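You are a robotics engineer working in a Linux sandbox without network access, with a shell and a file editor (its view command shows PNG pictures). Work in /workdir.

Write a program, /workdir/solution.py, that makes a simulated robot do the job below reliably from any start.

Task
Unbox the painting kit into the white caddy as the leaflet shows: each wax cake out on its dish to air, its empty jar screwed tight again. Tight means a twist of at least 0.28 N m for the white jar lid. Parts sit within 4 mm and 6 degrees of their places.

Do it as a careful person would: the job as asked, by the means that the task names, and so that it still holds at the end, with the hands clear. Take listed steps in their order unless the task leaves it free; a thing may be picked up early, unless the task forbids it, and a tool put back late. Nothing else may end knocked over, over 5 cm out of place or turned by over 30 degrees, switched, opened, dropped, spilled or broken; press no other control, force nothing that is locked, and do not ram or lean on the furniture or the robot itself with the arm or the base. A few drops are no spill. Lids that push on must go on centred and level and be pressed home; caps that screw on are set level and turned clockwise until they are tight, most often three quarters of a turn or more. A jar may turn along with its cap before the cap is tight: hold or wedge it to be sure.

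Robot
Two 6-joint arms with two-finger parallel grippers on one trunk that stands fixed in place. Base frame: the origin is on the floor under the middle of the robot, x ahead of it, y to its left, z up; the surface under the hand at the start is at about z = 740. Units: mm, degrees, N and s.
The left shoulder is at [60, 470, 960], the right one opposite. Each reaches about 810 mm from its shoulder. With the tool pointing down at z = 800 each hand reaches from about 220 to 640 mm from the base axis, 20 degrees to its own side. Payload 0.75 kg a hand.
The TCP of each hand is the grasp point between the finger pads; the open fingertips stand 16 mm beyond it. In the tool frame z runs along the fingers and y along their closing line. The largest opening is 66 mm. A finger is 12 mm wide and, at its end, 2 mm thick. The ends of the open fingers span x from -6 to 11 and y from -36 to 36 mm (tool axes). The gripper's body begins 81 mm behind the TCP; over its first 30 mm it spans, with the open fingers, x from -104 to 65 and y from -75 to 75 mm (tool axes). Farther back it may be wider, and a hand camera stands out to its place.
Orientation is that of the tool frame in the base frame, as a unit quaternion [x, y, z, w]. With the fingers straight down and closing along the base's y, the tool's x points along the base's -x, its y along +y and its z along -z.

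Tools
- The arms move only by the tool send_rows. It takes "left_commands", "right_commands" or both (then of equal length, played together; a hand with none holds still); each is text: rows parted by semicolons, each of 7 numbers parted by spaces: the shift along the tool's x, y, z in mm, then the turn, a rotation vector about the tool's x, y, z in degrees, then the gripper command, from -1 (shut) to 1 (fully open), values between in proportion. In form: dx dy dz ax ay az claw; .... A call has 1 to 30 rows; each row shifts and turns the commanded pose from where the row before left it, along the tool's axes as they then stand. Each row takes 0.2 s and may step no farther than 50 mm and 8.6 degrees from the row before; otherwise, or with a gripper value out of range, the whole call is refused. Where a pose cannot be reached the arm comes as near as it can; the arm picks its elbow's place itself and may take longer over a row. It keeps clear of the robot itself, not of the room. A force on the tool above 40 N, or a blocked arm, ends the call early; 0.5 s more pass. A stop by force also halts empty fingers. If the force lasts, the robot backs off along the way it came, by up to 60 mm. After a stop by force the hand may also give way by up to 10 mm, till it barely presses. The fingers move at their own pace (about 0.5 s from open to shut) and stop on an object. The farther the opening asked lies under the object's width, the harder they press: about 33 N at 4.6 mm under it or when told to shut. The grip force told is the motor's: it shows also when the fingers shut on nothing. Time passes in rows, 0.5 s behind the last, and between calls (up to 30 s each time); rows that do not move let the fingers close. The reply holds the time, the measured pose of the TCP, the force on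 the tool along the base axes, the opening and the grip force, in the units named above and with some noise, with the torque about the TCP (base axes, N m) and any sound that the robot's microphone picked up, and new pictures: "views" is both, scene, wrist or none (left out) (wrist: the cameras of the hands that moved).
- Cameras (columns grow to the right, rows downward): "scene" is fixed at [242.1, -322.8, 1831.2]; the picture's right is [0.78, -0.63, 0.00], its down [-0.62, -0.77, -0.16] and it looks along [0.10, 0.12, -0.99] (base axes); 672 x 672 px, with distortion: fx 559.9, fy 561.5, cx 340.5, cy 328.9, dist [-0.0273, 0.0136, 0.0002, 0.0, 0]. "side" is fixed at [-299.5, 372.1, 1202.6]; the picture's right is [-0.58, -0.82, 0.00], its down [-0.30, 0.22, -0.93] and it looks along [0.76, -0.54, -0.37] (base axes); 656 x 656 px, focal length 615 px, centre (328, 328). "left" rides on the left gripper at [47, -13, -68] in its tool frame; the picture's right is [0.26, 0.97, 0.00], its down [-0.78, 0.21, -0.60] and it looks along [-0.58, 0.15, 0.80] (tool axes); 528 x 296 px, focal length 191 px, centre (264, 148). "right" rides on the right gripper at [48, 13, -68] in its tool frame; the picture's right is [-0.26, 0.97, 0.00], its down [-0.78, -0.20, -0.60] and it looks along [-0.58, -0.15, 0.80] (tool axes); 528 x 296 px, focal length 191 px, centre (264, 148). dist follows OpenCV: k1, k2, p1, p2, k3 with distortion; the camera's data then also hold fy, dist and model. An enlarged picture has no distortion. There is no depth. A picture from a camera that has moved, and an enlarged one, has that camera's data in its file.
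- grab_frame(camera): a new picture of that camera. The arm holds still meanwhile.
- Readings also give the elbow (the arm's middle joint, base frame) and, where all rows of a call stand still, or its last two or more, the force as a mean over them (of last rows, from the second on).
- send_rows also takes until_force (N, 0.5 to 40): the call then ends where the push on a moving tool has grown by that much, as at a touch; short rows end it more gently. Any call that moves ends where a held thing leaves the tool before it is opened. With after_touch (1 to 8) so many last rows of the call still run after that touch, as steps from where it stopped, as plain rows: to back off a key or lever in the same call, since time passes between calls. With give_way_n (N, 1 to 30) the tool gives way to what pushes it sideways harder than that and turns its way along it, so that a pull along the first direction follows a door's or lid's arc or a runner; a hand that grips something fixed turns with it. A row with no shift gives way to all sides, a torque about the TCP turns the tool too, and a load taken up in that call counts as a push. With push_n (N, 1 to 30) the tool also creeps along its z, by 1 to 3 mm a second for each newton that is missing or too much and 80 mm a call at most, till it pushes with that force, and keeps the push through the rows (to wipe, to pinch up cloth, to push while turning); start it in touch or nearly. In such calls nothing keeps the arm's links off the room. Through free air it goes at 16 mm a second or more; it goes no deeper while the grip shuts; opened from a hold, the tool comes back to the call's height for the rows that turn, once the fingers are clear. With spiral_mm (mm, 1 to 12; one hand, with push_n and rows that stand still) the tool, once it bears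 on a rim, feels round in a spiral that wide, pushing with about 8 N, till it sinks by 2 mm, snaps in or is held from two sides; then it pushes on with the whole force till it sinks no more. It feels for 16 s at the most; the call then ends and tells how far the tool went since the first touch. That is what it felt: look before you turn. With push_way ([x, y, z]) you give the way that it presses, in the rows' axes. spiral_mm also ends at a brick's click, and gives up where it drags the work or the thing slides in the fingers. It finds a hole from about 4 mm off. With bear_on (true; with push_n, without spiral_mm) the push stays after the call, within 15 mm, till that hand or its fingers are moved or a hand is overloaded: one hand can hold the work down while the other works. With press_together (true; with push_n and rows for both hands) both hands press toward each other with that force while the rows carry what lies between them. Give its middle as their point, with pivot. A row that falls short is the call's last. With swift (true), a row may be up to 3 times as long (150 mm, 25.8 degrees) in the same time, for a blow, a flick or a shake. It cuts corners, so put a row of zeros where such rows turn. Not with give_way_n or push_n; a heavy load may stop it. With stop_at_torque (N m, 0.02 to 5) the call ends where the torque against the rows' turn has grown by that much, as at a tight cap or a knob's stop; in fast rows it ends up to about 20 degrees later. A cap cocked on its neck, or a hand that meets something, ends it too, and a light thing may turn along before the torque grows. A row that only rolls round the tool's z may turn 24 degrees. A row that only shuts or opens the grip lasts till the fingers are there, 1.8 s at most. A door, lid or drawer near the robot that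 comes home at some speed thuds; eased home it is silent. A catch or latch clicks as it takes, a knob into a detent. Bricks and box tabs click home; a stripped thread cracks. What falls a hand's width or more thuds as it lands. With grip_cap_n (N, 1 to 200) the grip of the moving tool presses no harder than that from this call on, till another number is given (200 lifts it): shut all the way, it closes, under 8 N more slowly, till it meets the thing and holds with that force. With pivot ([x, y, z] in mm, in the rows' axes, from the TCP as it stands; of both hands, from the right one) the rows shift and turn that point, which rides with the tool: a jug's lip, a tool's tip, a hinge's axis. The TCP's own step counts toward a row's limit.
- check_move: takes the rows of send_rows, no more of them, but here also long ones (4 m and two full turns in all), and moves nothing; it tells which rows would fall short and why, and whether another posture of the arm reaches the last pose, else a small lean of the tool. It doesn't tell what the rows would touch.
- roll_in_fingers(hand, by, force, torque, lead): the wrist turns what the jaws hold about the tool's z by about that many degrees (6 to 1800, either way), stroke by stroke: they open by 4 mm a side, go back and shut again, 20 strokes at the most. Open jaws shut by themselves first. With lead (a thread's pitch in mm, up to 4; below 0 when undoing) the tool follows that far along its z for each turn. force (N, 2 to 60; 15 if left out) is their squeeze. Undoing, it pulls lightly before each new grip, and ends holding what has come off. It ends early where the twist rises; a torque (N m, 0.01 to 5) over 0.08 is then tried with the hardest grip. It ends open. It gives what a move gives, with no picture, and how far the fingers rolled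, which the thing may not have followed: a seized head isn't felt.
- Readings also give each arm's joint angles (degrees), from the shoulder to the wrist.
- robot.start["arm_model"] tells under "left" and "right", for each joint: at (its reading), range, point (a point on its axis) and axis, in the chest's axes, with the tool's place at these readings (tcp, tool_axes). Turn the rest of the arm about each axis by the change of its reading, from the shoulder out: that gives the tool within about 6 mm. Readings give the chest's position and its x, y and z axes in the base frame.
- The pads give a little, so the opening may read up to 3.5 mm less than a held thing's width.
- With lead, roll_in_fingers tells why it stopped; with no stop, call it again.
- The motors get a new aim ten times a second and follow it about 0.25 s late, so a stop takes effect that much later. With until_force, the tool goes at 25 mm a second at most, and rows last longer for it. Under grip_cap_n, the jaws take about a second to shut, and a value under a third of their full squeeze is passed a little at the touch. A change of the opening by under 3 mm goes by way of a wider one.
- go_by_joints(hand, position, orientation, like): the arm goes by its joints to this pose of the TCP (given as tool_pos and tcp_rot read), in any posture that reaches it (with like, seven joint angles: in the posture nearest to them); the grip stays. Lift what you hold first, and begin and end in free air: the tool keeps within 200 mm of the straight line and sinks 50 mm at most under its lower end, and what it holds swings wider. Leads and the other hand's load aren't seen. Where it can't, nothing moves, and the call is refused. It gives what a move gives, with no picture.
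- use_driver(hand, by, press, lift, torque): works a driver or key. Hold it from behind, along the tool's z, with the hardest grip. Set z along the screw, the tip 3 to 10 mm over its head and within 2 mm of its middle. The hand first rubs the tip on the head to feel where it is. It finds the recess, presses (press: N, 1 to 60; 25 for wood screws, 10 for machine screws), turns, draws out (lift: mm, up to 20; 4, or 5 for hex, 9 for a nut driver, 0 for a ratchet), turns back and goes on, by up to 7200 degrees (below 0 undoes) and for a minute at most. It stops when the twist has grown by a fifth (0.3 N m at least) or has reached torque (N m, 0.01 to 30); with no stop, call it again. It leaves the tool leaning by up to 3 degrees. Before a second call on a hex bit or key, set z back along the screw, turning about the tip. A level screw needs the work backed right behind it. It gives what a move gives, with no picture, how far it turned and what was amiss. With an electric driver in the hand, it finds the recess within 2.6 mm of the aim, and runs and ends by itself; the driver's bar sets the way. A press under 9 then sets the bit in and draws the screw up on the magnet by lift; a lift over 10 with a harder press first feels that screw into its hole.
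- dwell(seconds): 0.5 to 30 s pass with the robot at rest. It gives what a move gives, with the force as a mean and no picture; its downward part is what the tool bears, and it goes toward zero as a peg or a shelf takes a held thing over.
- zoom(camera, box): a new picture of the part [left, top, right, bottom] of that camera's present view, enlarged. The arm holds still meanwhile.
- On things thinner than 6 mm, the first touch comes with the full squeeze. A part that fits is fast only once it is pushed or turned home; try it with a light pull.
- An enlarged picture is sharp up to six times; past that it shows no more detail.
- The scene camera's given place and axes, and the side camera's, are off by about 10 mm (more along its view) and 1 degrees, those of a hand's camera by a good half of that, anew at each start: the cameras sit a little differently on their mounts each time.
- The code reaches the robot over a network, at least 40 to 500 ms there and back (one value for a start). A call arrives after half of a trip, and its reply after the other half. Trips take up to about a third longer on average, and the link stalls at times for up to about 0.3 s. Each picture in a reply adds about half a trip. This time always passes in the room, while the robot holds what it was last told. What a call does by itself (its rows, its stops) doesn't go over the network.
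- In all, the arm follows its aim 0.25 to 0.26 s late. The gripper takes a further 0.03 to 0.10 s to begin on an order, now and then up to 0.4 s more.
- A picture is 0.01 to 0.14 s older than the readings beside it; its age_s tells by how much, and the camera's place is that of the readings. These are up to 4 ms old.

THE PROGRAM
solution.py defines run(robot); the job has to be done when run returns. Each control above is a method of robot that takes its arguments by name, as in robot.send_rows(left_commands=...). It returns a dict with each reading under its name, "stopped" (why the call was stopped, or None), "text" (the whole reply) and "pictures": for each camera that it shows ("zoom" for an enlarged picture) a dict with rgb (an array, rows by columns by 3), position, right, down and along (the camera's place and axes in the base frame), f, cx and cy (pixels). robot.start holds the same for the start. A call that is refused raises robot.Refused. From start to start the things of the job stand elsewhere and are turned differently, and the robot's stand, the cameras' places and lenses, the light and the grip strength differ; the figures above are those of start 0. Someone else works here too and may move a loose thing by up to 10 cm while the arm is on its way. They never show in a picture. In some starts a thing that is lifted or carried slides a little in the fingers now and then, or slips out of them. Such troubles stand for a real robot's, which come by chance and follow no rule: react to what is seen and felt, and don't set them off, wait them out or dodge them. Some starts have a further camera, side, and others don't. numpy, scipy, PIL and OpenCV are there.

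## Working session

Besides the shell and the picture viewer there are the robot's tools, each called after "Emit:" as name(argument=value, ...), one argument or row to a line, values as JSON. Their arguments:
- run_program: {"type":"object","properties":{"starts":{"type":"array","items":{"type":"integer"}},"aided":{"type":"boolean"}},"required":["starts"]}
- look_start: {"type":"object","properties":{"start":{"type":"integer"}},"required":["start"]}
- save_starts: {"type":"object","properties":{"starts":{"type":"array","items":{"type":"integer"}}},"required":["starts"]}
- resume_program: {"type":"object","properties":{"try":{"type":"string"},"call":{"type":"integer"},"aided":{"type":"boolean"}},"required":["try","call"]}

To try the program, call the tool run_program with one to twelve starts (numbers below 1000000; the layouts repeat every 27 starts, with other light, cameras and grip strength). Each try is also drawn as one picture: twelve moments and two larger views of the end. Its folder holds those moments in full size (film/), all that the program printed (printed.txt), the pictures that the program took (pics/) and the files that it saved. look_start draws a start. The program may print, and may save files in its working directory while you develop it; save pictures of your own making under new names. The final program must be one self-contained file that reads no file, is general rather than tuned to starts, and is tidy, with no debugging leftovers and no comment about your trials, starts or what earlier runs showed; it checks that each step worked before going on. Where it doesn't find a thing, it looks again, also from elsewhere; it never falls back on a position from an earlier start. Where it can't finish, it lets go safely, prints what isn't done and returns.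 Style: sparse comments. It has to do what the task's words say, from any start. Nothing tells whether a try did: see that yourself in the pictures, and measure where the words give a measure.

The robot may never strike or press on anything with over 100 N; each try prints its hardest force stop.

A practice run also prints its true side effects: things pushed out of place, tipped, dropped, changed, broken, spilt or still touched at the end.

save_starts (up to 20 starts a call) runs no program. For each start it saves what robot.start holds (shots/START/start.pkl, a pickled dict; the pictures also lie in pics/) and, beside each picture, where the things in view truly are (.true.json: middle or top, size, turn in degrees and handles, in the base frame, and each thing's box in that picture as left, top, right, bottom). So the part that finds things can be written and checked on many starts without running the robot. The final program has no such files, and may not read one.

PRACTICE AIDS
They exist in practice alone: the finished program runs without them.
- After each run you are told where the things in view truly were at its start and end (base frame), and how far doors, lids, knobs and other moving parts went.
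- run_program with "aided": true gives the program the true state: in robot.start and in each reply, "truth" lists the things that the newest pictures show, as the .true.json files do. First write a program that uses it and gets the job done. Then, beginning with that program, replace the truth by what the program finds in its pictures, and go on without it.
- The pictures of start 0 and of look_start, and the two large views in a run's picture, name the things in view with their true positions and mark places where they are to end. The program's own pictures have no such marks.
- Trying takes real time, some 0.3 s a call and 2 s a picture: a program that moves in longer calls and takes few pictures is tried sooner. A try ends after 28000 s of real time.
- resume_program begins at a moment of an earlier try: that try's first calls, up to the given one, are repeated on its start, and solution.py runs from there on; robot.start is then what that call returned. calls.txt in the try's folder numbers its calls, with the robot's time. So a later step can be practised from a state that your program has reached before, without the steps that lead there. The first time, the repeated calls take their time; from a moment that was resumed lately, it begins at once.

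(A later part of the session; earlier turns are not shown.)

```bash
cd /workdir; cat exp/e15.py exp/dbg.py exp/full.py build.sh tmp/s.sh tmp/t45.py tmp/t43.py
```

```text
@guarded
def run(robot):
    job=Job(robot); job.begin(); hands=job.hands
    jars=[t for t in job.stock.things if isinstance(t,Jar) and t.pose is not None]
    moves=[m for m in (job.stock.planner.aside(j,j.pose.p) for j in jars) if m and m.grip.tilt<60]
    m=min(moves,key=lambda m:m.cost); s=Screwing(hands,m); holder,turner=s.holder,s.turner
    say('JAR',m.arm.name,m.grip.tilt)
    hands.make_known(turner); hands.pick(m); holder.grip(0,200); holder.held_width=holder.width
    s.meet()
    for k in range(4):
        say('CYCLE',k,len(LOG))
        seat=s.unscrew(); q_lid,q_glass,axis=holder.q,turner.q,turner.pose.R[:,2]
        hands.move(turner,turner.pose.shifted(-35*axis),6); hands.move(holder,holder.pose.shifted(60*axis))
        s.jar.pose=None
        hands.travel(holder,parked(holder)); hands.travel(turner,parked(turner)); job.stock.survey() if k==0 else None
        for _ in range(4):
            try: s.close(seat,q_lid,q_glass); break
            except Trouble as t: hands.report(t)
        else: return say('FAILED')
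        s.tighten(); say('CLOSED',len(LOG)); turner.grip(56); hands.check_hold(holder,0.4); hands.move(turner,s.glass(30))
    s.withdraw(); hands.place(m); say('END')

import pickle, time, traceback
np.set_printoptions(suppress=True,linewidth=200,precision=2)
LOG=[]; KEEP={}; OUT=open('out.txt','w'); T0=time.time(); G={}
def say(*a): print(*a,file=OUT,flush=True)
_call=Rig.call
def call(self,control,**k):
    r=_call(self,control,**k)
    LOG.append(dict(c=control,k=k,r=dict(r),aim={n:a.aim.copy() for n,a in self.arms.items()},q={n:a.q.copy() for n,a in self.arms.items()},pose={n:(a.pose.p,a.pose.R) for n,a in self.arms.items()}))
    if control=='zoom' and k['camera']=='scene': LOG[-1]['r'].pop('pictures')
    if 'time' in r: self.time=r['time']
    if r.get('truth'): self.truth=r['truth']
    if control in ('send_rows','go_by_joints','roll_in_fingers') and extra(r): say('   !',len(LOG),control,extra(r))
    return r
Rig.call=call; Rig.time=0; Rig.truth=None
KNOWN=('stops so far','hardest press','time','left_','right_','chest','left joints','right joints','taken')
def extra(r): return [t for t in r['text'].split('\n') if t.strip() and not t.startswith(KNOWN)]
def st(a,tag):
    say(tag,'t',a.rig.time,'p',a.pose.p,'lead',a.aim-a.q,'F',a.force,a.torque,'w',a.width)
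def save():
    pickle.dump(LOG,open('log.pkl','wb')); pickle.dump(KEEP,open('keep.pkl','wb')); say('real',time.time()-T0)
def hook(cls,name):
    def deco(f):
        old=getattr(cls,name)
        setattr(cls,name,lambda self,*a,**k: f(old,self,*a,**k))
    return deco
def true_of(rig,thing,pose):
    if not rig.truth or 'C' not in G: return None
    key={'jar':'wax jar','lilac tray':'tray','wax cake':'cake'}.get(thing.noun,thing.noun)
    c=[t for t in rig.truth if key in t['name'] and 'lid' not in t['name'] and (not thing.colour or thing.colour in t['name'])]
    if not c: return None
    t=min(c,key=lambda t:norm(np.array(t['centre'])-G['C']-pose.p))
    return np.array(t['centre'])-G['C']+pose.R[:,2]*1.5*(thing.noun=='jar'),t['tilt'],t['yaw']
def vs(rig,thing,pose):
    t=true_of(rig,thing,pose); s=f"{pose.p} tilt {angle(pose.R[:,2],Z):.1f}"
    return s if t is None else s+f" err {pose.p-t[0]} true tilt {t[1]} yaw {t[2]}"
def pp(p): return p and (p.p,p.R)
@hook(Arm,'look')
def _(old,self,*a,**k):
    b=self.pose; v=old(self,*a,**k); LOG[-1].update(cam=pp(v.pose),tool=pp(v.tool),width=self.width,fixed=v.fixed,gain=self.gain,arm=self.name)
    if 'job' in G: LOG[-1].update(things=[(pp(t.pose),t.level) for t in G['job'].stock.things],site={n:pp(p) for n,p in self.rig.site.poses.items()},hold=pp(self.hold),load=self.load and G['job'].stock.things.index(self.load))
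    say('  look',len(LOG),self.name,'' if v.fixed else 'NOT FIXED',self.pose.minus(b),'F',self.force); return v
@hook(Arm,'settle')
def _(old,self,target,*a,**k):
    n=len(LOG); m=target.minus(self.pose); e=old(self,target,*a,**k); say('  settle',m[:3],'->',target.minus(self.pose),round(e,1),'in',len(LOG)-n,'F',self.force); return e
@hook(Arm,'grip')
def _(old,self,*a,**k):
    r=old(self,*a,**k); say('  grip',len(LOG),a,self.width,'F',self.force); return r
@hook(Inventory,'survey')
def _(old,self):
    m=self.overhead.mosaic
    def mosaic(*a,**k):
        v=m(*a,**k); G['v']=v; return v
    self.overhead.mosaic=mosaic; R=old(self); del self.overhead.mosaic; v=G['v']
    n=len([k for k in KEEP if k.startswith('survey')])
    KEEP[f'survey{n}']=dict(img=cv2.imencode('.jpg',np.clip(v.img,0,255).astype(np.uint8),[1,97])[1],hidden=np.packbits(v.hidden>0),f=v.f,c=v.c,pose=pp(v.pose),things=[(pp(t.pose),t.level) for t in self.things],foreign=self.planner.foreign,truth=self.rig.truth,call=len(LOG))
    if 'C' not in G:
        c=self.overhead.base_frame().inv().p; G['C']=np.round((c-[20,-5,0])/50)*50*[1,1,0]+[20,-5,0]
    say('SURVEY',len(LOG),'t',self.rig.time,'C',G['C'],[(n,p.p) for n,p in self.rig.site.poses.items() if p is not FIXTURES[n][0]])
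    for t in self.things: say('    ',t.name,t.pose and vs(self.rig,t,t.pose),'placed'*t.placed,'UNCLEAR'*(t in R))
    return R
@hook(Inventory,'seek')
def _(old,self,thing,view,reach):
    s=old(self,thing,view,reach); LOG[-1].setdefault('sights',[]).append((self.things.index(thing),pp(s.pose)))
    say('  seek',thing.name,f'q {s.quality:.2f} shown {s.shown:.2f} tint {s.tint:.2f}',vs(self.rig,thing,s.pose),'' if s.level else 'LEANS'); return s
@hook(Handler,'verify')
def _(old,self,thing,view=None):
    n=len(LOG)
    try: old(self,thing,view)
    finally:
        if len(LOG)>n: say('VERIFIED',n,len(LOG),thing.name,thing.placed)
@hook(Handler,'check_hold')
def _(old,self,arm,*a):
    h=arm.hold; v=old(self,arm,*a); s=self.last_hold; LOG[-1].setdefault('sights',[]).append((self.stock.things.index(arm.load),pp(s.pose)))
    say('  hold',f'q {s.quality:.2f} shown {s.shown:.2f}','d',arm.hold.minus(h),'w',arm.width,vs(self.rig,arm.load,arm.pose*arm.hold)); return v
def ttilt(T): return f"{angle(T.R[:,2],-Z)*np.sign(T.R[2,0]):.0f}"
@hook(Handler,'transfer')
def _(old,self,m):
    say('TRANSFER',len(LOG),'t',self.rig.time,'real',int(time.time()-T0),m.thing.name,m.arm.name,ttilt(m.pick.tool),ttilt(m.drop.tool),m.thing.pose.p,'->',m.goal.p,'final'*m.final,f'{m.pick.cost:.0f}+{m.drop.cost:.0f}','q',m.pick.q.round(),m.drop.q.round())
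    old(self,m); say('  =>','placed' if m.thing.placed else 'down',misplacement(m.thing,m.thing.pose,m.goal))
@hook(Arm,'ease_in')
def _(old,self,target,point,*a):
    n=len(LOG); r=old(self,target,point,*a)
    say('  ease',r,a,' '.join('(%.1f %.1f %.1f F%.0f)'%(*(Pose(*e['pose'][self.name])(point)-target(point)),e['r'].get(self.name+'_ft_force',[0,0,0])[2]) for e in LOG[n-1:]))
    return r
@hook(Handler,'report')
def _(old,self,t): say('TROUBLE',len(LOG),type(t).__name__,t)
@hook(Job,'__init__')
def _(old,self,robot): old(self,robot); G['job']=self
def guarded(f):
    def run(robot):
        try: f(robot)
        except BaseException: say('CRASH',traceback.format_exc()[-600:]); print('CRASH')
        finally: save()
    return run
@hook(Screwing,'strain')
def _(old,self):
    n=len(LOG); r=old(self); k=self.turner.name; h=self.holder.name; z=self.turner.told.R[:,2]
    say('  strain',r,'w',self.turner.width,[(round(e['q'][k][5].item(),1),round(-(np.array(e['r'][k+'_ft_torque'])@z).item(),2),round((np.array(e['r'][h+'_ft_torque'])@z).item(),2)) for e in LOG[n-1:] if k+'_ft_torque' in e['r'] and h+'_ft_torque' in e['r']]); return r
@hook(Screwing,'roll')
def _(old,self,*a,**k):
    r=old(self,*a,**k); say('  roll',len(LOG),np.round(a[:2],1),r,'q5',self.turner.q[5].round(1),'tw',round(self.twist(),2),'w',self.turner.width,'rel',((self.holder.pose*self.holder.hold).inv()*self.turner.pose)(AXIS_POINT),'F',self.turner.force); return r
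@hook(Screwing,'gap')
def _(old,self):
    r=old(self); say('  gap',len(LOG),round(r,1),self.turner.force,self.holder.force); return r
@hook(Screwing,'cake_inside')
def _(old,self,view):
    self.view=view; r=old(self,view); uv=self.view.project((self.holder.pose*self.holder.hold)(np.mgrid[-9:10:3,-9:10:3,-8:-7].reshape(3,-1).T))
    say('  inside',r and r.name,[round(float(self.view.tint(t,uv).mean()),2) for t in self.stock.things[:2]],self.view.sample(uv).mean(0),'q',self.holder.q.round(),self.turner.q.round()); return r

@hook(Screwing,'engage')
def _(old,self,seat):
    n=len(LOG); R=old(self,seat); k=self.turner.name; h=self.holder.name
    say('  engage',R,' '.join('(%.1f %.1f %.1f)'%tuple(((Pose(*e['pose'][h])*seat).inv()*Pose(*e['pose'][k]))(AXIS_POINT+Z*12)-AXIS_POINT-Z*12) for e in LOG[n-1:]))
    return R
@hook(Arm,'feel_in')
def _(old,self,way):
    t=self.rig.time; b=self.pose; old(self,way); say('  FELT',round(self.rig.time-t),self.pose.minus(b),self.force)
@hook(Handler,'nudge')
def _(old,self,cake):
    say('NUDGE',len(LOG),'t',self.rig.time,'real',int(time.time()-T0),cake.name,cake.pose.p); old(self,cake); say('  nudged',len(LOG),cake.pose and vs(self.rig,cake,cake.pose))
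_run=run
@guarded
def run(robot):
    _run(robot)
    job=G['job']; say('END',job.rig.time,len(LOG),[t.name for t in job.stock.things if not t.placed])
#!/bin/bash
# build.sh [extra files]: solution.py = src/[a-y]_*.py + extras (default src/z_main.py)
cd /workdir; cat src/[a-y]_*.py ${@:-src/z_main.py} > solution.py
#!/bin/bash
# s.sh RUNPREFIX: short digest of each try
for d in /workdir/runs/$1*; do echo "== $(basename $d) $(tail -1 $d/printed.txt | cut -c1-100)"; grep -h "^TROUBLE\|^   !\|CRASH\|Error\|^END\|FELT\|VERIFIED\|engage False\|ease False\|=> down\|NOT FIXED" $d/out.txt | grep -v "\[.hardest press" | grep -v "NOT FIXED" | grep -v "\['stops so far: [0-9]*'\]\|went since" | sed 's/; the commanded pose.*//; s/NOT FIXED.*/NOT FIXED/' | cut -c1-${2:-110}; done
exec(open('/workdir/tmp/lib.py').read())
import re
for d in sys.argv[1:]:
    L=pickle.load(open(f'runs/{d}/log.pkl','rb')); T=open(f'runs/{d}/out.txt').read().split('\n')
    h=[l for l in T if l.startswith('JAR')][0].split()[1]; k='left' if h=='right' else 'right'
    # engage = runs of single-row calls of the turner after a multi-row one, following holder travel
    for i,l in enumerate(T):
        if l.startswith('  engage'):
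            pts=re.findall(r'\((\S+) (\S+) (\S+)\)',l)
            nxt=[m for m in T[i+1:] if re.match(r'   ! \d+|  roll \d+',m)][0]; n=int(nxt.split()[1])
            end=n-1
            while not(L[end-1]['c']=='send_rows' and len(L[end-1]['k'])==1 and ';' not in list(L[end-1]['k'].values())[0]): end-=1
            E=L[end-len(pts):end]; ax=E[0]['pose'][k][1][:,2]
            F=np.array([e['r'].get(h+'_ft_force',[np.nan]*3) for e in E]); G=np.array([e['r'].get(k+'_ft_force',[np.nan]*3) for e in E])
            P=np.array([e['pose'][h][0] for e in E])
            print(d[-2:],l.split()[1],' '.join('%s:%.1f/%.1f/%.1f'%(p[2],a,b,c) for p,a,b,c in list(zip(pts,(F-F[:3].mean(0))@ax,-(G-G[2:5].mean(0))@ax,(P-P[0])@ax))[3:]))
import pickle,sys,numpy as np
np.set_printoptions(suppress=True,linewidth=220,precision=1)
L=pickle.load(open(f'runs/{sys.argv[1]}/log.pkl','rb'))
for n in range(int(sys.argv[2]),int(sys.argv[3])+1):
    e=L[n-1]; r=e['r']
    k={a:(b if not isinstance(b,str) else b.count(';')+1) for a,b in e['k'].items()}
    print(n,e['c'],k,r.get('time'))
    for a in ('left','right'):
        if a+'_ft_force' in r: print('     ',a,e['pose'][a][0],'F',r[a+'_ft_force'],'T',r[a+'_ft_torque'],'w',r[a+'_gripper_width'],'lead',e['aim'][a]-e['q'][a])
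```

```bash
cd /workdir; python3 tmp/t45.py 030_start29 030_start55 030_start56 030_start57 030_start59 030_start60 030_start61 2>&1 | cut -c1-330; grep -h "CYCLE\|CLOSED\|TROUBLE\|FELT\|FAILED\|CRASH" runs/030_start{29,55,56}/out.txt | cut -c1-150
```

```text
29 True -13.1:0.5/-0.3/-0.0 -10.4:-0.7/0.1/-0.0 -8.1:0.9/0.6/-0.1 -7.7:0.5/0.0/-0.1 -6.6:0.7/-0.0/-0.1 -4.8:0.5/-0.3/-0.1 -3.3:0.7/1.4/0.2 -0.2:0.1/0.4/0.0
29 True -13.9:-0.0/0.7/0.0 -11.1:0.1/0.4/-0.0 -8.1:-0.0/-0.5/0.0 -7.9:0.4/-0.2/0.2 -7.5:0.4/-0.6/0.2 -7.4:-1.1/-0.8/0.2 -7.4:0.6/-2.0/0.1 -6.5:-0.6/0.7/0.1 -6.2:-0.7/-0.3/0.1 -3.7:-0.9/1.5/0.3 -2.7:-0.7/0.7/0.4 -0.6:-0.5/0.5/0.4
29 True -14.8:-0.3/-0.2/0.0 -12.8:-0.5/0.6/-0.0 -10.5:-0.2/-1.8/-0.0 -8.6:0.1/-1.4/-0.0 -6.9:-0.3/0.2/-0.0 -6.1:1.2/2.0/0.3 -5.7:1.0/0.6/0.4 -5.2:-0.5/-2.0/0.2 -4.3:-0.2/0.7/0.2 -2.6:1.9/2.4/0.2 0.3:1.9/4.1/0.0
29 True -11.3:-0.0/-0.3/-0.1 -9.4:0.4/0.3/-0.1 -6.6:0.6/1.3/0.1 -6.1:0.8/-0.4/0.2 -6.1:1.8/2.5/0.4 -6.4:2.5/3.1/1.0 -3.7:-0.4/1.1/0.5 -2.1:0.4/0.1/0.5 0.2:2.6/2.5/-0.0
55 False -13.9:-0.2/0.1/-0.0 -12.1:1.0/-0.2/-0.0 -9.7:0.2/0.0/-0.1 -6.6:-0.5/0.7/-0.1 -6.1:-0.5/-0.1/-0.1 -5.7:0.8/1.2/-0.0 -5.5:0.9/1.7/-0.0 -6.0:2.3/4.1/0.9 -5.8:3.6/5.7/1.5 -6.1:4.8/6.9/2.8
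55 False -13.1:0.4/0.4/0.0 -12.2:-0.1/-0.1/0.0 -9.6:-0.2/-0.7/0.0 -7.6:-0.4/0.9/0.0 -7.5:0.3/0.5/0.0 -6.6:1.8/2.1/0.2 -6.5:2.2/4.3/1.2 -6.4:3.2/6.2/1.9 -6.4:3.6/5.1/2.0 -6.0:4.0/7.0/2.1 -6.4:4.0/5.3/2.6 -6.4:4.6/4.8/2.8 -6.4:5.1/7.1/3.2 -6.4:5.7/7.1/3.6 -6.4:6.0/8.5/4.1
55 True -11.6:0.4/0.3/0.0 -9.1:0.7/0.6/0.0 -6.6:-0.3/1.4/-0.0 -5.7:0.7/0.3/-0.0 -5.2:-0.0/-1.4/-0.0 -5.1:0.2/-1.3/-0.0 -4.8:0.3/-0.6/-0.0 -3.5:0.2/-0.1/-0.0 -1.8:-0.2/0.4/-0.0 -0.3:-0.5/0.1/0.1
55 True -12.2:0.3/-0.0/0.1 -10.5:-0.2/-0.2/-0.0 -8.2:0.1/0.6/-0.1 -6.2:-0.4/1.0/-0.1 -5.6:-0.0/-0.1/-0.1 -5.5:-0.6/0.8/-0.0 -5.6:0.6/0.5/-0.1 -5.4:1.8/-1.4/0.1 -5.1:-0.2/-0.9/-0.0 -4.8:1.7/2.4/0.2 -4.4:0.9/0.9/0.5 -1.7:0.4/0.3/0.3 1.1:2.5/3.6/-0.0
56 False -12.2:-0.3/0.4/0.0 -10.0:1.6/0.1/-0.1 -7.5:-0.2/0.2/-0.1 -6.5:0.4/-0.4/-0.1 -5.4:1.6/1.4/0.3 -5.4:2.7/1.8/0.4 -5.5:1.8/-0.3/0.5 -5.0:1.1/-0.7/0.4 -4.7:2.8/2.1/0.5 -5.2:2.3/2.6/1.7 -5.0:5.0/5.6/2.3 -5.0:5.5/8.1/3.4
57 True -11.0:0.1/-0.1/0.0 -8.9:-1.1/0.4/0.0 -8.6:-0.5/0.9/-0.1 -7.0:0.2/0.8/-0.0 -5.3:0.8/1.2/0.0 -5.3:0.9/1.8/0.0 -4.8:0.2/-0.5/-0.0 -3.2:-0.7/-1.0/-0.0 -1.2:-0.7/-0.6/-0.1 0.5:0.8/2.0/-0.2
57 True -11.1:-0.4/0.8/-0.0 -8.9:0.2/-0.1/-0.0 -6.7:-0.0/-0.2/-0.1 -6.3:-0.5/-0.1/-0.1 -5.7:0.8/-0.5/-0.2 -5.4:1.4/-0.5/-0.5 -5.4:-0.0/-1.8/-0.5 -5.3:0.6/-0.6/-0.5 -5.3:1.7/2.5/-0.3 -4.9:3.5/5.6/-0.4 0.4:1.5/1.5/-0.4
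57 False -13.6:-0.2/-0.1/-0.0 -11.9:-0.1/0.1/-0.1 -9.3:-1.6/0.1/-0.1 -6.9:0.4/-0.6/-0.1 -6.6:-0.3/0.6/-0.2 -5.7:-0.8/-0.0/-0.2 -5.6:1.2/2.3/-0.2 -6.0:2.6/4.2/0.1 -6.0:4.1/6.9/0.1 -6.0:4.4/5.8/0.1
59 False -9.4:0.2/-0.8/-0.1 -7.5:-0.4/0.3/-0.1 -5.3:0.7/0.6/-0.1 -5.1:0.5/1.0/-0.1 -5.2:1.1/1.1/-0.0 -5.2:2.0/1.4/0.0 -5.3:2.0/2.6/0.1 -5.1:1.1/2.6/0.1 -5.3:1.1/2.1/0.1 -5.2:2.0/3.3/0.1 -5.1:3.3/4.1/0.1 -5.1:4.0/4.3/0.2
60 False -11.9:-0.7/1.4/-0.1 -9.5:0.5/-0.8/-0.2 -7.9:-0.8/-0.6/-0.2 -6.0:-0.5/0.5/-0.2 -5.7:1.1/1.3/-0.1 -5.7:1.4/2.2/0.1 -5.6:1.3/0.9/0.1 -5.6:0.3/0.5/0.0 -5.5:-0.5/1.0/-0.1 -5.4:1.0/0.7/-0.2 -5.4:2.0/0.8/-0.2 -5.5:1.5/0.2/-0.0 -5.6:1.9/2.2/0.3
61 True -12.7:0.1/0.5/-0.0 -11.0:1.1/-0.1/-0.0 -8.4:-0.1/0.3/-0.1 -8.3:1.2/-0.1/-0.1 -5.9:0.1/-0.7/-0.2 -5.6:1.6/0.8/0.2 -5.6:0.3/-0.9/0.3 -5.6:0.8/0.4/0.3 -5.5:0.5/-0.9/0.2 -4.0:-0.1/1.6/0.2 -2.0:1.4/0.9/0.2 0.3:0.1/1.6/0.2
61 True -12.6:0.5/-0.5/-0.1 -10.6:0.3/0.6/-0.1 -8.2:0.0/-0.6/-0.1 -6.8:-0.0/-0.7/-0.1 -5.4:0.3/0.8/-0.2 -5.4:1.0/1.3/0.2 -5.4:1.4/0.9/0.3 -2.0:0.4/-0.1/0.3 0.4:0.8/0.9/0.2
61 False -13.4:-0.4/0.2/-0.1 -10.7:-0.1/-0.7/-0.1 -9.1:0.1/1.1/-0.1 -7.3:0.6/-0.0/-0.1 -7.1:-0.1/-0.6/-0.2 -6.2:-0.2/-0.4/-0.2 -5.4:-0.2/0.6/-0.2 -5.2:2.1/3.0/0.7 -5.4:2.6/3.8/1.3 -5.1:2.9/4.8/2.0 -4.9:3.4/5.0/3.1
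61 False -11.5:-0.1/-0.5/-0.1 -9.9:0.2/0.4/-0.1 -7.9:0.4/0.3/-0.1 -7.5:0.1/-0.4/-0.1 -6.6:-0.1/0.1/-0.1 -5.3:0.7/0.3/-0.1 -4.8:-0.2/-1.2/-0.1 -4.8:0.6/1.1/0.2 -4.7:0.6/2.5/1.2 -4.8:2.1/2.8/1.8 -4.5:2.6/3.4/2.5
CYCLE 0 44
CLOSED 128
CYCLE 1 131
CLOSED 207
CYCLE 2 210
CLOSED 300
CYCLE 3 303
CLOSED 387
CYCLE 0 43
  FELT 17 [-2.22  2.19  0.59 -0.05  0.86 -2.49] [ 3.6 -9.9 -5.3]
CLOSED 111
CYCLE 1 114
  FELT 18 [-0.25  1.33  5.53 -0.77  0.35 -0.77] [ 0.4 -1.2 -3. ]
CLOSED 202
CYCLE 2 205
CLOSED 289
CYCLE 3 292
CLOSED 379
CYCLE 0 44
  FELT 6 [-1.53  5.81  1.71 -0.9   0.51 -0.  ] [0.1 0.4 1.1]
CRASH ll last):
    s.tighten(); say('CLOSED',len(LOG)); turner.grip(56); hands.check_hold(holder,0.4); hands.move(turner,s.glass(30))
```

```bash
cd /workdir; grep -h "engage" runs/030_start*/out.txt | cut -c1-420; sed -n 1,80p src/g_things.py | grep -n "class Jar" ; grep -n "class Jar" -A32 src/g_things.py
```

```text
  engage True (-1.9 -1.3 -18.5) (-2.1 -0.1 -16.3) (-0.6 -1.0 -14.3) (-0.1 -0.3 -13.1) (1.3 0.6 -10.4) (0.5 1.0 -8.1) (-0.3 0.0 -7.7) (-0.5 -0.6 -6.6) (0.4 0.3 -4.8) (0.0 0.7 -3.3) (0.7 0.2 -0.2)
  engage True (-1.9 0.0 -19.1) (-2.2 -0.3 -18.0) (-0.4 0.3 -15.2) (-0.0 -0.9 -13.9) (1.4 0.5 -11.1) (0.9 1.3 -8.1) (0.9 1.3 -7.9) (0.0 -1.2 -7.5) (-0.0 -1.4 -7.4) (-0.2 -0.2 -7.4) (-1.7 -0.7 -6.5) (-1.1 -0.8 -6.2) (-0.2 -0.8 -3.7) (-0.4 -0.9 -2.7) (-0.3 -1.1 -0.6)
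  engage True (-6.6 -1.7 -19.1) (-5.5 -1.1 -18.3) (-4.0 0.4 -17.6) (2.3 0.2 -14.8) (2.2 -0.0 -12.8) (0.8 1.5 -10.5) (-0.1 -0.1 -8.6) (0.6 0.2 -6.9) (0.6 0.8 -6.1) (-1.2 -0.3 -5.7) (-0.0 -0.1 -5.2) (0.1 -0.2 -4.3) (0.2 -0.2 -2.6) (-0.2 0.3 0.3)
  engage True (-1.4 -1.5 -18.4) (-2.1 -0.6 -15.6) (0.3 -1.2 -13.7) (2.6 -0.3 -11.3) (1.3 1.2 -9.4) (2.6 0.1 -6.6) (0.9 0.1 -6.1) (0.1 0.2 -6.1) (-0.1 -0.0 -6.4) (-1.0 0.3 -3.7) (-1.1 0.5 -2.1) (-1.1 0.9 0.2)
  engage False (-3.4 -1.8 -19.0) (-2.7 -2.0 -17.0) (-1.4 -0.0 -15.9) (-0.1 1.3 -13.9) (0.3 0.2 -12.1) (1.6 1.3 -9.7) (1.1 0.2 -6.6) (-0.8 0.2 -6.1) (-1.6 0.5 -5.7) (-0.5 -0.0 -5.5) (-0.0 -0.1 -6.0) (0.0 0.0 -5.8) (-0.3 -0.1 -6.1)
  engage False (-5.1 -2.3 -18.6) (-3.2 -1.7 -17.1) (1.1 -0.0 -14.6) (-1.1 1.8 -13.1) (-2.3 0.4 -12.2) (-0.1 1.0 -9.6) (-0.3 -1.0 -7.6) (-0.3 -0.8 -7.5) (-0.0 0.2 -6.6) (0.6 0.2 -6.5) (0.9 0.4 -6.4) (1.0 0.5 -6.4) (1.5 0.9 -6.0) (1.0 0.5 -6.4) (0.5 0.4 -6.4) (-0.1 0.5 -6.4) (-0.4 0.7 -6.4) (-0.7 0.1 -6.4)
  engage True (-2.8 -1.7 -17.2) (-3.7 -1.3 -16.3) (0.9 -0.1 -13.1) (2.2 -0.0 -11.6) (1.8 -1.1 -9.1) (-0.1 -1.5 -6.6) (-1.2 -0.4 -5.7) (-2.4 0.6 -5.2) (-2.1 1.0 -5.1) (1.3 -0.2 -4.8) (-0.5 0.5 -3.5) (-0.2 0.5 -1.8) (0.4 -0.5 -0.3)
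  engage True (-1.8 -2.6 -16.7) (-0.9 -1.1 -15.1) (0.3 -0.3 -14.0) (0.7 0.7 -12.2) (0.5 1.0 -10.5) (-0.2 -0.6 -8.2) (-0.9 0.6 -6.2) (-0.9 -0.3 -5.6) (-1.0 -0.3 -5.5) (-1.5 1.0 -5.6) (-0.8 1.3 -5.4) (1.1 0.1 -5.1) (1.1 -0.1 -4.8) (-0.3 0.3 -4.4) (-0.2 0.1 -1.7) (0.2 0.6 1.1)
  engage False (-1.5 -1.4 -18.2) (-2.5 -0.7 -16.7) (0.2 0.1 -14.1) (1.6 0.2 -12.2) (0.6 -1.1 -10.0) (-0.6 0.5 -7.5) (-0.4 0.4 -6.5) (-2.1 0.4 -5.4) (-1.8 0.3 -5.4) (-1.6 0.2 -5.5) (-0.0 -1.1 -5.0) (0.9 -0.7 -4.7) (0.5 -0.7 -5.2) (1.2 -0.6 -5.0) (1.2 -0.5 -5.0)
  engage True (-0.6 0.5 -17.9) (-0.2 0.7 -16.1) (0.3 0.5 -13.8) (0.5 -0.4 -11.0) (-0.7 0.5 -8.9) (-0.7 0.3 -8.6) (0.0 -0.4 -7.0) (0.5 -2.3 -5.3) (-0.0 -1.9 -5.3) (-0.2 0.3 -4.8) (0.2 0.4 -3.2) (0.4 -0.6 -1.2) (-0.3 -0.1 0.5)
  engage True (1.3 -1.4 -16.8) (0.2 -0.5 -14.2) (0.2 0.4 -12.5) (-0.0 -0.3 -11.1) (0.5 -0.4 -8.9) (1.0 -0.5 -6.7) (1.0 -1.6 -6.3) (-2.3 -0.6 -5.7) (-1.8 -0.2 -5.4) (0.1 1.1 -5.4) (0.8 0.9 -5.3) (0.6 0.0 -5.3) (0.6 -0.2 -4.9) (-0.4 -0.6 0.4)
  engage False (-3.7 5.9 -19.3) (-1.3 2.4 -17.6) (0.2 0.4 -15.6) (0.4 -0.3 -13.6) (1.0 -0.9 -11.9) (-0.5 0.5 -9.3) (0.2 -1.2 -6.9) (0.3 -1.4 -6.6) (-0.1 -0.3 -5.7) (-0.3 -0.4 -5.6) (-0.5 -0.5 -6.0) (-0.4 -0.6 -6.0) (-0.5 -0.7 -6.0)
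  engage False (-0.3 -2.7 -15.8) (0.4 -0.7 -13.9) (0.3 0.5 -12.1) (0.7 0.8 -9.4) (0.3 -0.1 -7.5) (0.7 0.5 -5.3) (0.7 0.7 -5.1) (0.6 0.9 -5.2) (0.6 1.1 -5.2) (0.6 1.1 -5.3) (0.6 1.2 -5.1) (-0.8 0.9 -5.3) (-1.1 0.9 -5.2) (-0.9 1.0 -5.1) (-1.0 1.1 -5.1)
  engage False (-1.7 0.3 -19.0) (-1.9 -0.0 -17.4) (1.0 1.2 -14.2) (2.4 1.1 -11.9) (0.6 0.5 -9.5) (0.2 -0.3 -7.9) (0.1 -0.2 -6.0) (0.0 1.1 -5.7) (0.2 1.3 -5.7) (0.4 1.3 -5.6) (0.3 1.3 -5.6) (-0.1 1.1 -5.5) (-0.2 1.2 -5.4) (0.2 1.6 -5.4) (0.3 1.8 -5.5) (0.6 1.8 -5.6)
  engage True (-0.2 -1.2 -17.9) (-0.3 -0.6 -16.5) (-0.3 0.6 -14.4) (-0.5 -1.0 -12.7) (0.2 0.3 -11.0) (0.6 -0.7 -8.4) (0.0 -0.6 -8.3) (0.4 1.0 -5.9) (0.5 1.2 -5.6) (0.4 1.3 -5.6) (-0.7 -1.0 -5.6) (-0.6 -1.0 -5.5) (0.2 -0.4 -4.0) (0.4 -0.5 -2.0) (-0.4 -0.7 0.3)
  engage True (-0.6 0.4 -18.2) (-0.7 -0.9 -16.4) (-0.6 0.5 -14.7) (-0.9 0.2 -12.6) (-0.3 -0.0 -10.6) (0.2 0.0 -8.2) (1.3 0.5 -6.8) (0.3 0.0 -5.4) (1.0 -0.3 -5.4) (0.4 -0.3 -5.4) (0.4 -0.8 -2.0) (0.2 -1.0 0.4)
  engage False (-0.7 1.2 -19.1) (-0.6 0.2 -17.1) (-0.7 -0.4 -14.7) (-0.5 0.9 -13.4) (0.2 -0.4 -10.7) (1.2 0.7 -9.1) (-0.9 -0.2 -7.3) (-1.0 -0.2 -7.1) (-0.7 -0.3 -6.2) (0.0 0.0 -5.4) (0.5 0.1 -5.2) (0.2 0.1 -5.4) (0.6 -0.1 -5.1) (0.2 -0.1 -4.9)
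  engage False (-0.7 -1.9 -18.6) (0.2 -0.0 -16.5) (0.7 -0.5 -13.5) (-0.9 0.3 -11.5) (0.4 0.8 -9.9) (-0.4 -1.1 -7.9) (0.0 -1.0 -7.5) (0.4 0.3 -6.6) (0.3 1.4 -5.3) (0.2 0.9 -4.8) (0.0 0.8 -4.8) (-0.0 0.8 -4.7) (-0.3 0.9 -4.8) (-0.4 1.0 -4.5)
119:class Jar(Thing):
120-    noun, half, sink, play, mouths = "jar", 15.5, 8.0, 0.7, WELLS
121-    grips = [Grip(Z * 9.5, t, 7, 43, (t / 30) ** 2) for t in either_way(0, 12, 24, 32, 40, 46, 52, 58)]
122-    grips += [Grip(Z * 11, t, 6, 43, 5) for t in either_way(49, 52, 55)]
123-    grips += [Grip(Z * 9.5, t, 7, 43, 6) for t in either_way(70, 82, 94, 106, 118)]
124-    grips += [Grip(Z * -7, t, 6, 38, 8) for t in either_way(132, 144)]
125-    leans, props, lying = (0.0, 82.5, 180.0), (20.0,), (82.5,)
126-    tight = False
127-    solids, core = cylinder(21.5, 3.5, 15.5) + cylinder(19, -15.5, 3.5), np.vstack([filling(14, (13,)), filling(6, (11,))])
128-
129-    def tint(self, red, blue, light, shade):
130-        return np.clip(2 - np.hypot(red - 0.01, blue + 0.05) / 0.11, 0, 1) * np.clip((light + shade - 4.2) / 0.3, 0, 1)
131-
132-    def outline(self, eye):
133-        lid = join([flanks((21.3, 21.3), 4, 15, eye, WHITE, None, 3), rim(21.5, 15.5, 1, eye, WHITE, None, 44, crease=True),
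134-                    rim(21.3, 3.5, -1, eye, WHITE, None, 36, crease=True)])
135-        glass = flanks((19, 19), -15, 3, eye, SMOKE, BACKGROUND, 5) + rim(19.3, -15.5, -1, eye, SMOKE, BACKGROUND, 32)
136-        return lid + rough(glass)[~cylinder(25, 3.5, 15.5).hides(glass.p, eye, 0)]
137-
138-
139-class Tray(Thing):
140-    noun, half, sink, play, mouths, period, yaw, squeeze = "lilac tray", 8.0, 5.0, 0.8, BEDS, 180.0, 90.0, 20
141-    grips = [Grip(vec(x, 0, 4), t, down_to(5.5, t), 48, (t / 30) ** 2 + (x / 14) ** 2) for t in (0, 15, -15, 30, -30) for x in (0, 20, -20)]
142-    grips += [Grip(vec(0, y, 4), t, down_to(5.5, t), 2.4, 8 + (t / 30) ** 2) for t in (0, 25, -25) for y in (22.8, -22.8)]
143-    hue, tolerance, least = 58.0, 14.0, 0.15
144-    solids, core = open_box(44, 24, 2.4, -8, -4, 8), np.mgrid[-36:37:18, -15:16:15, 0:1].reshape(3, -1).T
145-
146-    def tint(self, red, blue, light, shade):
147-        return super().tint(red, blue, light, shade) * np.clip((light + shade - 4.3) / 0.3, 0, 1)
148-
149-    def outline(self, eye):
150-        parts = []
151-        for out, along, reach, half in sides((44, 24)):
```

```bash
cd /workdir; tail -25 runs/030_start60/out.txt | cut -c1-400; cat src/i_plan.py
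```

```text
  gap 157 1.9 [-5.5 -5.4 -1. ] [-0.2  0.6  0.4]
  gap 158 1.9 [ 6.9 12.7 -0.7] [-0.9 -3.5 -0.4]
  grip 160 (50,) 49.7 F [-1.7 -2.   0. ]
  roll 162 [324.1   7.5] True q5 162.4 tw 0.04 w 49.7 rel [ 0.07 -0.72 -2.67] F [-5.7 -4.5 -0.1]
  settle [-1.14  2.51  0.38] -> [ 0.05  0.79 -0.35  0.22  0.03 -0.23] 0.7 in 1 F [-6.9 -6.7 -0.1]
  grip 164 (0, 200) 36.7 F [-2.5 -3.9 -0.2]
  gap 164 0.3 [-2.5 -3.9 -0.2] [-0.3 -0.1  0.2]
  roll 165 [-20.   2.] True q5 142.8 tw -0.06 w 36.7 rel [-0.24 -0.14 -0.34] F [ 8.5 10.  -3. ]
  roll 167 [-304.8    7. ] True q5 -162.4 tw 0.01 w 36.7 rel [ 0.12 -1.33 -3.9 ] F [-5.4 -5.4  0.7]
  gap 167 3.9 [-5.4 -5.4  0.7] [ 0.7  0.4 -0.3]
  gap 167 3.9 [-5.4 -5.4  0.7] [ 0.7  0.4 -0.3]
  gap 168 14.9 [ 7.8  8.4 -1.6] [-0.4 -0.1  0.4]
   ! 173 send_rows ["right hand out of reach, approached as far as the arm can: row 4 (row 4: the arm can't take that pose from this posture; short by 18.0 mm and 7.0 degrees)"]
CRASH Traceback (most recent call last):
  File "solution.py", line 2779, in run
    try: f(robot)
         ~^^^^^^^
  File "solution.py", line 2823, in run
    hands.travel(holder,parked(holder)); hands.travel(turner,parked(turner)); job.stock.survey() if k==0 else None
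                                         ~~~~~~~~~~~~^^^^^^^^^^^^^^^^^^^^^^^
  File "solution.py", line 1969, in travel
    raise Trouble("the %s arm was stopped on its way" % arm.name)
<run_path>.Trouble: the right arm was stopped on its way

real 735.2666606903076


# ---------------------------------------------------------------- choosing an arm, a grip and a way

STAND = box((-300, 165), (-600, 600), (0, 835))  # in the base frame
WALL = box((-900, 900), (-900, -600), (0, 2000))  # in the work frame
WRIST_ROOM = 64.0
FINGER_STEPS = 0, 2.5, 5, 8, 11, 15, 19, 24, 29, 35, 42, 50, 58, 66
FINGER_POINTS = 18 * len(FINGER_STEPS)
CAMERA_SIGHT = vec(-0.58, 0, 0.81)
DETOURS = (0, 0), (4, 0), (8, 0), (14, 0), (22, 0), (32, 0), (8, 14), (15, 28), (24, 42)


def hand_body(side):
    body = box((-33, 25), (-75, 75), (-110, -81)) + box((42, 68), (-13 * side - 12, -13 * side + 12), (-96, -68))
    return body + box((-35, 35), (-40, 40), (-200, -110)) + box((-23, 23), (-21, 21), (-16, 16)).moved(Pose((-83.5, 0, -130), about_y(-25)))


@functools.lru_cache(maxsize=None)
def hand_shape(side, width):
    """Points on the hand, and the room that each is to be given."""
    points = []
    for s in (1, -1):
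        for back in FINGER_STEPS:
            near_in, near_out, far_in, far_out = finger_section(s, width, back)
            points += [np.linspace(near_in, far_in, 4), np.linspace(near_out, far_out, 5)]
    points = np.vstack(points + [hand_body(side).skin(14)])
    return points, np.clip(0.1 * (4 - points[:, 2]), 0, 7)


def hand_solids(arm):
    """An arm's hand and what it holds, as something to keep away from."""
    solids = hand_body(arm.side) + box((-20, 22), (-56, 56), (-81, -20)) + box((-12, 14), (-38, 38), (-20, TIP))
    return (solids + arm.load.body(arm.hold) if arm.load else solids).moved(arm.pose)


def aligned(thing, pose, grip, tool):
    """The tool's pose for this grip on a part at this pose, spun to lie nearest to the given tool."""
    spin = heading(pose.R.T @ tool.R[:, 1]) - heading(grip.R[:, 1])
    if thing.period:
        spin = thing.period * round(spin / thing.period)
    return pose * Pose(R=about_z(spin)) * grip


def way_in(tool):
    """Upward, in the plane of the fingers."""
    return unit(Z - tool.R[:, 1] * tool.R[2, 1])


class Stop:
    """A tool pose at which a part is taken or left, with the opening of the fingers there."""

    def __init__(self, tool, q, opening, cost):
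        self.tool, self.q, self.opening, self.cost = tool, q, opening, cost


class Transfer:
    def __init__(self, thing, arm, grip, pick, goal, drop, final):
        self.thing, self.arm, self.grip, self.pick, self.goal, self.drop, self.final = thing, arm, grip, pick, goal, drop, final
        self.cost = grip.cost + pick.cost + drop.cost


class Planner:
    def __init__(self, rig, things):
        self.rig, self.things, self.foreign = rig, things, None

    def bodies(self, *without):
        return sum((t.body() for t in self.things if t.pose is not None and t not in without), Solids())

    def furniture(self):
        return WALL + STAND.moved(self.rig.from_base)

    def obstacles(self, *without):
        return self.bodies(*without) + self.rig.site.solids() + self.furniture()

    def wrist_room(self, tool):
        return self.furniture().distance([tool(-HAND * Z)])[0]

    def within_foreign(self, points):
        return ndimage.map_coordinates(self.foreign, (points[:, :2] + FIELD).T / FOREIGN_CELL, order=1, mode="nearest")

    def intrusion(self, points):
        """How deep points reach into the room over unknown things that stand round the board."""
        return float(np.minimum(self.within_foreign(points) + 12, TABLE + 150 - points[:, 2]).max(initial=0))

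    def posture_cost(self, q, tool):
        margin = 0 if q is None else min(*(q - Q_LOW), *(Q_HIGH - q))
        if margin < 4 or q[2] < 38 or abs(q[4]) < 14 or abs(q[3]) > 120:
            return NEVER
        sight, room = angle(tool.R @ CAMERA_SIGHT, -Z), self.wrist_room(tool) - WRIST_ROOM
        strain = vec(70 - q[2], 32 - abs(q[4]), abs(q[5]) - 145, abs(q[3]) - 20, sight - 25, 20 - room) / (16, 9, 12, 50, 22, 10)
        return float((np.maximum(strain, 0) ** 2).sum()) + (q[4] < 0) + 10 * (margin < 7) if room > 0 else NEVER

    def room_cost(self, arm, thing, pose, tool, width, obstacles):
        """The best opening of the fingers at this pose, and the cost of how narrow things are there."""
        obstacles, best = obstacles.near(tool((0, 0, -70)), 190), (NEVER, OPEN)
        for spare, extra in ((12, 0), (8, 0.6), (5, 2.5)):
            opening = min(width + spare, OPEN)
            points, room = hand_shape(arm.side, opening)
            closing = [hand_shape(arm.side, width + more)[0][:FINGER_POINTS] for more in range(0, spare, 4)]
            swept, rooms = tool(np.vstack([points] + closing)), np.r_[room, np.tile(room[:FINGER_POINTS], len(closing))]
            clear = np.array([obstacles.distance(swept + way_in(tool) * h) for h in (0, 3, 12, 28)])
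            gaps = (clear - rooms).min(1)
            own = (thing.body(pose).distance(tool(points) + way_in(tool) * h) - 0.3 * room for h in (0, 12))
            if (clear - rooms / 2).min() > 0.3 and all(gap.min() > 0.5 for gap in own):
                narrow = 0.5 * max(5 - min(gaps[1:]), 0) ** 2 + 20 * (min(gaps) < 0.3)
                best = min(best, (extra + narrow + 0.5 * self.intrusion(swept), opening))
            if not -4 < min(gaps) < 2.5:
                break
        hidden = obstacles.hides([pose.p + Z * thing.depth(pose.R)], tool((47, 0, -68)) + 30 * Z)[0]
        return best[0] + 6 * hidden, best[1]

    def stop(self, arm, thing, pose, grip, obstacles, limit=NEVER):
        """The best way for an arm to have this grip on a part at this pose, or None."""
        if not thing.period:
            pose = Pose(pose.p, about_z(heading(pose.R[:, 2])) @ about_y(angle(pose.R[:, 2], Z)))
        tools = [pose * Pose(R=about_z(spin)) * grip.pose for spin in np.arange(0, 360, thing.period or 10)]
        tools = [t for t in tools if t.R[2, 2] < -0.3 and abs(t.R[2, 1]) < 0.42]
        joints = [arm.joints_for(t, exact=False) for t in tools]
        costs = [self.posture_cost(q, t) + 12 * t.R[2, 1] ** 2 for q, t in zip(joints, tools)]
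        best = None
        for k in np.argsort(costs):
            if costs[k] >= limit:
                break
            over = tools[k].shifted(way_in(tools[k]) * max(hover_height(thing, pose, tools[k]), thing.sink + 24))
            if self.posture_cost(arm.joints_for(over, joints[k], False), over) < NEVER:
                cost, opening = self.room_cost(arm, thing, pose, tools[k], grip.width, obstacles)
                if costs[k] + cost < limit:
                    limit, best = costs[k] + cost, Stop(tools[k], joints[k], opening, costs[k] + cost)
        return best

    def picks(self, thing, pose, obstacles):
        found = [(arm, grip, self.stop(arm, thing, pose, grip, obstacles, 60)) for arm in self.rig.arms.values() for grip in thing.grips]
        return [f for f in found if f[2]]

    def best(self, thing, picks, goals, obstacles, final, drops):
        """The cheapest transfer by one of these picks to one of these poses; drops keeps what has been worked out."""
        best = None
        for arm, grip, pick in sorted(picks, key=lambda p: p[1].cost + p[2].cost):
            for goal in goals:
                if best is None or grip.cost + pick.cost < best.cost:
                    if (arm, grip, goal) not in drops:
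                        drops[arm, grip, goal] = self.stop(arm, thing, goal.shifted(Z * thing.fall * final), grip, obstacles, 60)
                    drop = drops[arm, grip, goal]
                    if drop and (best is None or grip.cost + pick.cost + drop.cost < best.cost):
                        best = Transfer(thing, arm, grip, pick, goal, drop, final)
        return best

    def free_spots(self, thing, obstacles, lean, in_cartons, room=14):
        """Poses at which a part can be set down with room round it; a lying part turns its top end to a shoulder."""
        site, poses = self.rig.site, []
        spots = [site.poses["caddy"]((-137, y, BOARD)) for y in range(-120, 121, 30)]
        if in_cartons:
            spots += [site.poses[side + " carton"]((x, y, FLOOR)) for side in SIDE for x in (-85, -30, 25, 80) for y in (-55, 0, 55)]
        for p in spots:
            turns = [heading(self.rig.from_base(shoulder(s)) - p) for s in (1, -1)] if lean else {0.0, thing.yaw}
            turns = [*turns, 90, -90] if thing.long else turns
            poses += [Pose(p + Z * thing.depth(R), R) for R in (about_z(turn) @ about_y(lean) for turn in turns)]
        return [p for p in poses if self.room_round(thing, p, obstacles) > room]

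    def room_round(self, thing, pose, obstacles):
        tall = obstacles[obstacles.centre[:, 2] + obstacles.half.min(1) > FLOOR + 1]
        return tall.distance(pose(thing.solids.skin(8))).min()

    def lift_way(self, thing, obstacles):
        """The direction in which a part comes up most freely, and how deep it would still cut into something."""
        skin, near = thing.pose(thing.solids.skin(5)), obstacles.near(thing.pose.p, thing.half + 70)
        start = min(near.distance(skin).min(), 0)
        ways = [Z] + [unit(Z + slope * flat(a)) for slope in (0.4, 0.9) for a in range(0, 360, 45)]
        cuts = [max(start - min(near.distance(skin + h * way).min() for h in (3, 6, 10, 16, 24)), 0) for way in ways]
        k = int(np.argmin([max(c, 0.4) + 2 * (1 - w[2]) for c, w in zip(cuts, ways)]))
        return ways[k], cuts[k]

    def free_goals(self, thing):
        others = [t for t in self.things if t is not thing and t.pose is not None]
        skin = thing.solids.skin(6)
        return [g for g in thing.goals(self.rig.site)
                if all(t.body().distance(g(skin) + h * Z).min() > 0 for t in others for h in (0, 12, 30))]

    def toward_goal(self, thing, obstacles):
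        """The next transfer that takes a part to its place: straight there, or to where another grip can take over."""
        goals, drops = self.free_goals(thing), {}
        if not goals or self.lift_way(thing, obstacles)[1] > 1.5:
            return None
        picks = self.picks(thing, thing.pose, obstacles)
        best = self.best(thing, picks, goals, obstacles, True, drops)
        cost = best.cost if best else NEVER
        enough = 11
        for lean, in_cartons in [(lean, far) for lean in thing.leans[:1] + thing.lying for far in (False, True)]:
            for spot in self.free_spots(thing, obstacles, lean, in_cartons) if picks and cost > enough else ():
                first = self.best(thing, picks, [spot], obstacles, False, drops)
                if first and first.cost + 7 < cost and norm(spot.minus(thing.pose)) > 25:
                    second = self.best(thing, self.picks(thing, spot, obstacles), goals, obstacles, True, drops)
                    if second and first.cost + second.cost + 6 < cost:
                        best, cost = first, first.cost + second.cost + 6
            enough = 30
        if best:
            best.total = cost
        return best

    def aside(self, thing, clear_of):
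        """A transfer that takes a part out of the way of a point."""
        obstacles = self.obstacles(thing)
        if self.lift_way(thing, obstacles)[1] > 2.5:
            return None
        picks = self.picks(thing, thing.pose, obstacles)
        spots = [s for s in self.free_spots(thing, obstacles, thing.leans[0], True) if norm(s.p - clear_of) > 90]
        return self.best(thing, picks, spots, obstacles, False, {})

    def next_transfer(self, thing):
        best = self.toward_goal(thing, self.obstacles(thing))
        if best and best.total < 30:
            return best
        points = [thing.pose.p] + [g.p for g in thing.goals(self.rig.site)]
        loose = [(t.body().distance(points).min(), k) for k, t in enumerate(self.things) if t is not thing and t.pose and not t.placed]
        for gap, k in sorted(loose):
            if gap < thing.solids.half[:, :2].max() + 22:
                move = self.aside(self.things[k], thing.pose.p)
                if move and (best is None or move.cost + 12 < best.total):
                    return move
        return best

    def nudge(self, cake):
        """The arm, the first pose and the stroke with which shut fingertips slide a hemmed-in cake into the open."""
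        obstacles = self.obstacles(cake).near(cake.pose.p, 260)
        skin, crowd = cake.pose(cake.solids.skin(4)) + Z, obstacles + cake.body()
        ways = [a for a in range(0, 360, 15) if obstacles.distance(skin + 12 * flat(a)).min() > 0]
        ways = [a for a in ways if any(stop.cost < 12 for _, _, stop in self.picks(cake, cake.pose.shifted(10 * flat(a)), obstacles))]
        best = NEVER, None
        for arm, bearing, gap, tilt, turn in itertools.product(self.rig.arms.values(), range(0, 360, 6), (19, 20, 21), (0, 15, -15), (90, -90)):
            way = min(ways, key=lambda a: abs(wrap(bearing + 180 - a)), default=bearing)
            off, tool = wrap(bearing + 180 - way), Pose(cake.pose.p) * Grip(gap * flat(bearing), tilt, down_to(-1, tilt), 0, turn=bearing + turn).pose
            if abs(off) < 75:
                points, room = hand_shape(arm.side, 0)
                stroke, points = flat(way + off / 3) * (gap - 6 + 11 * (off / 70) ** 2), tool(points)
                clear = min((solids.distance(points + shift) - room).min()
                            for solids, shift in ((crowd, 0), (crowd, 4 * Z), (crowd, 25 * Z), (obstacles, stroke / 2), (obstacles, stroke)))
                cost = self.posture_cost(arm.joints_for(tool, exact=False), tool) + (off / 40) ** 2 + 3 * max(3 - clear, 0) ** 2
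                if clear > 0.8 and cost < best[0]:
                    best = cost, (arm, tool, stroke)
        return best[1]

    def route(self, arm, goal):
        """Joint angles from where the arm is to the goal, raised and drawn in on the way as far as it takes to keep clear."""
        points = hand_shape(arm.side, round(max(arm.width, arm.opening)))[0][::5]
        if arm.load:
            points = np.vstack([points, arm.hold(arm.load.solids.skin(12))])
        obstacles, best = self.obstacles(arm.load), (NEVER, None)
        other = next(hand_solids(other) for other in self.rig.arms.values() if other is not arm)
        for lift, fold in DETOURS:
            swerve = max(lift, fold)
            count = int(np.abs((goal - arm.q) / (4.5, 4.5, 5, 7, 7, 7)).max() * 1.15 + swerve / 2) + 3
            share, edge = np.linspace(0, 1, count + 1), min(swerve / 2.5 / count, 0.4) + 1e-9
            path = arm.q + np.outer(smooth((share - 0.6 * edge) / (1 - 1.2 * edge)), goal - arm.q)
            path[:, 1:3] += np.outer(smooth(np.minimum(share, 1 - share) / edge), (-lift, fold))
            path[1:-1, 1] = np.maximum(path[1:-1, 1], Q_LOW[1] + 4)
            tools = [arm.true_pose(q) for q in path]
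            clouds = np.array([t(points) for t in tools])
            gaps = vec(*[min(obstacles.near(t.p, 260).distance(c).min(), 30 - self.intrusion(c), other.distance(c).min() - 15)
                         for t, c in zip(tools, clouds)])
            wanted = np.minimum(*[gaps[k] + 0.3 * np.linalg.norm(clouds - clouds[k], axis=2).max(1) for k in (0, -1)]).clip(None, 28)
            lack = (wanted - gaps).max() if not fold or path[:, 2].max() < Q_HIGH[2] - 2 else NEVER
            if lack < best[0] - 1:
                best = lack, path[1:]
            if lack < 4:
                break
        return list(best[1])


def smooth(share):
    t = np.clip(share, 0, 1)
    return 0.3 * t + 0.7 * (3 - 2 * t) * t * t


def hover_height(thing, pose, tool):
    """How far over a grip the fingertips are well clear of the part."""
    return float(max(pose.p[2] + thing.depth(-pose.R) - tool((PAD_X, 0, TIP))[2], 6) + 24)
```

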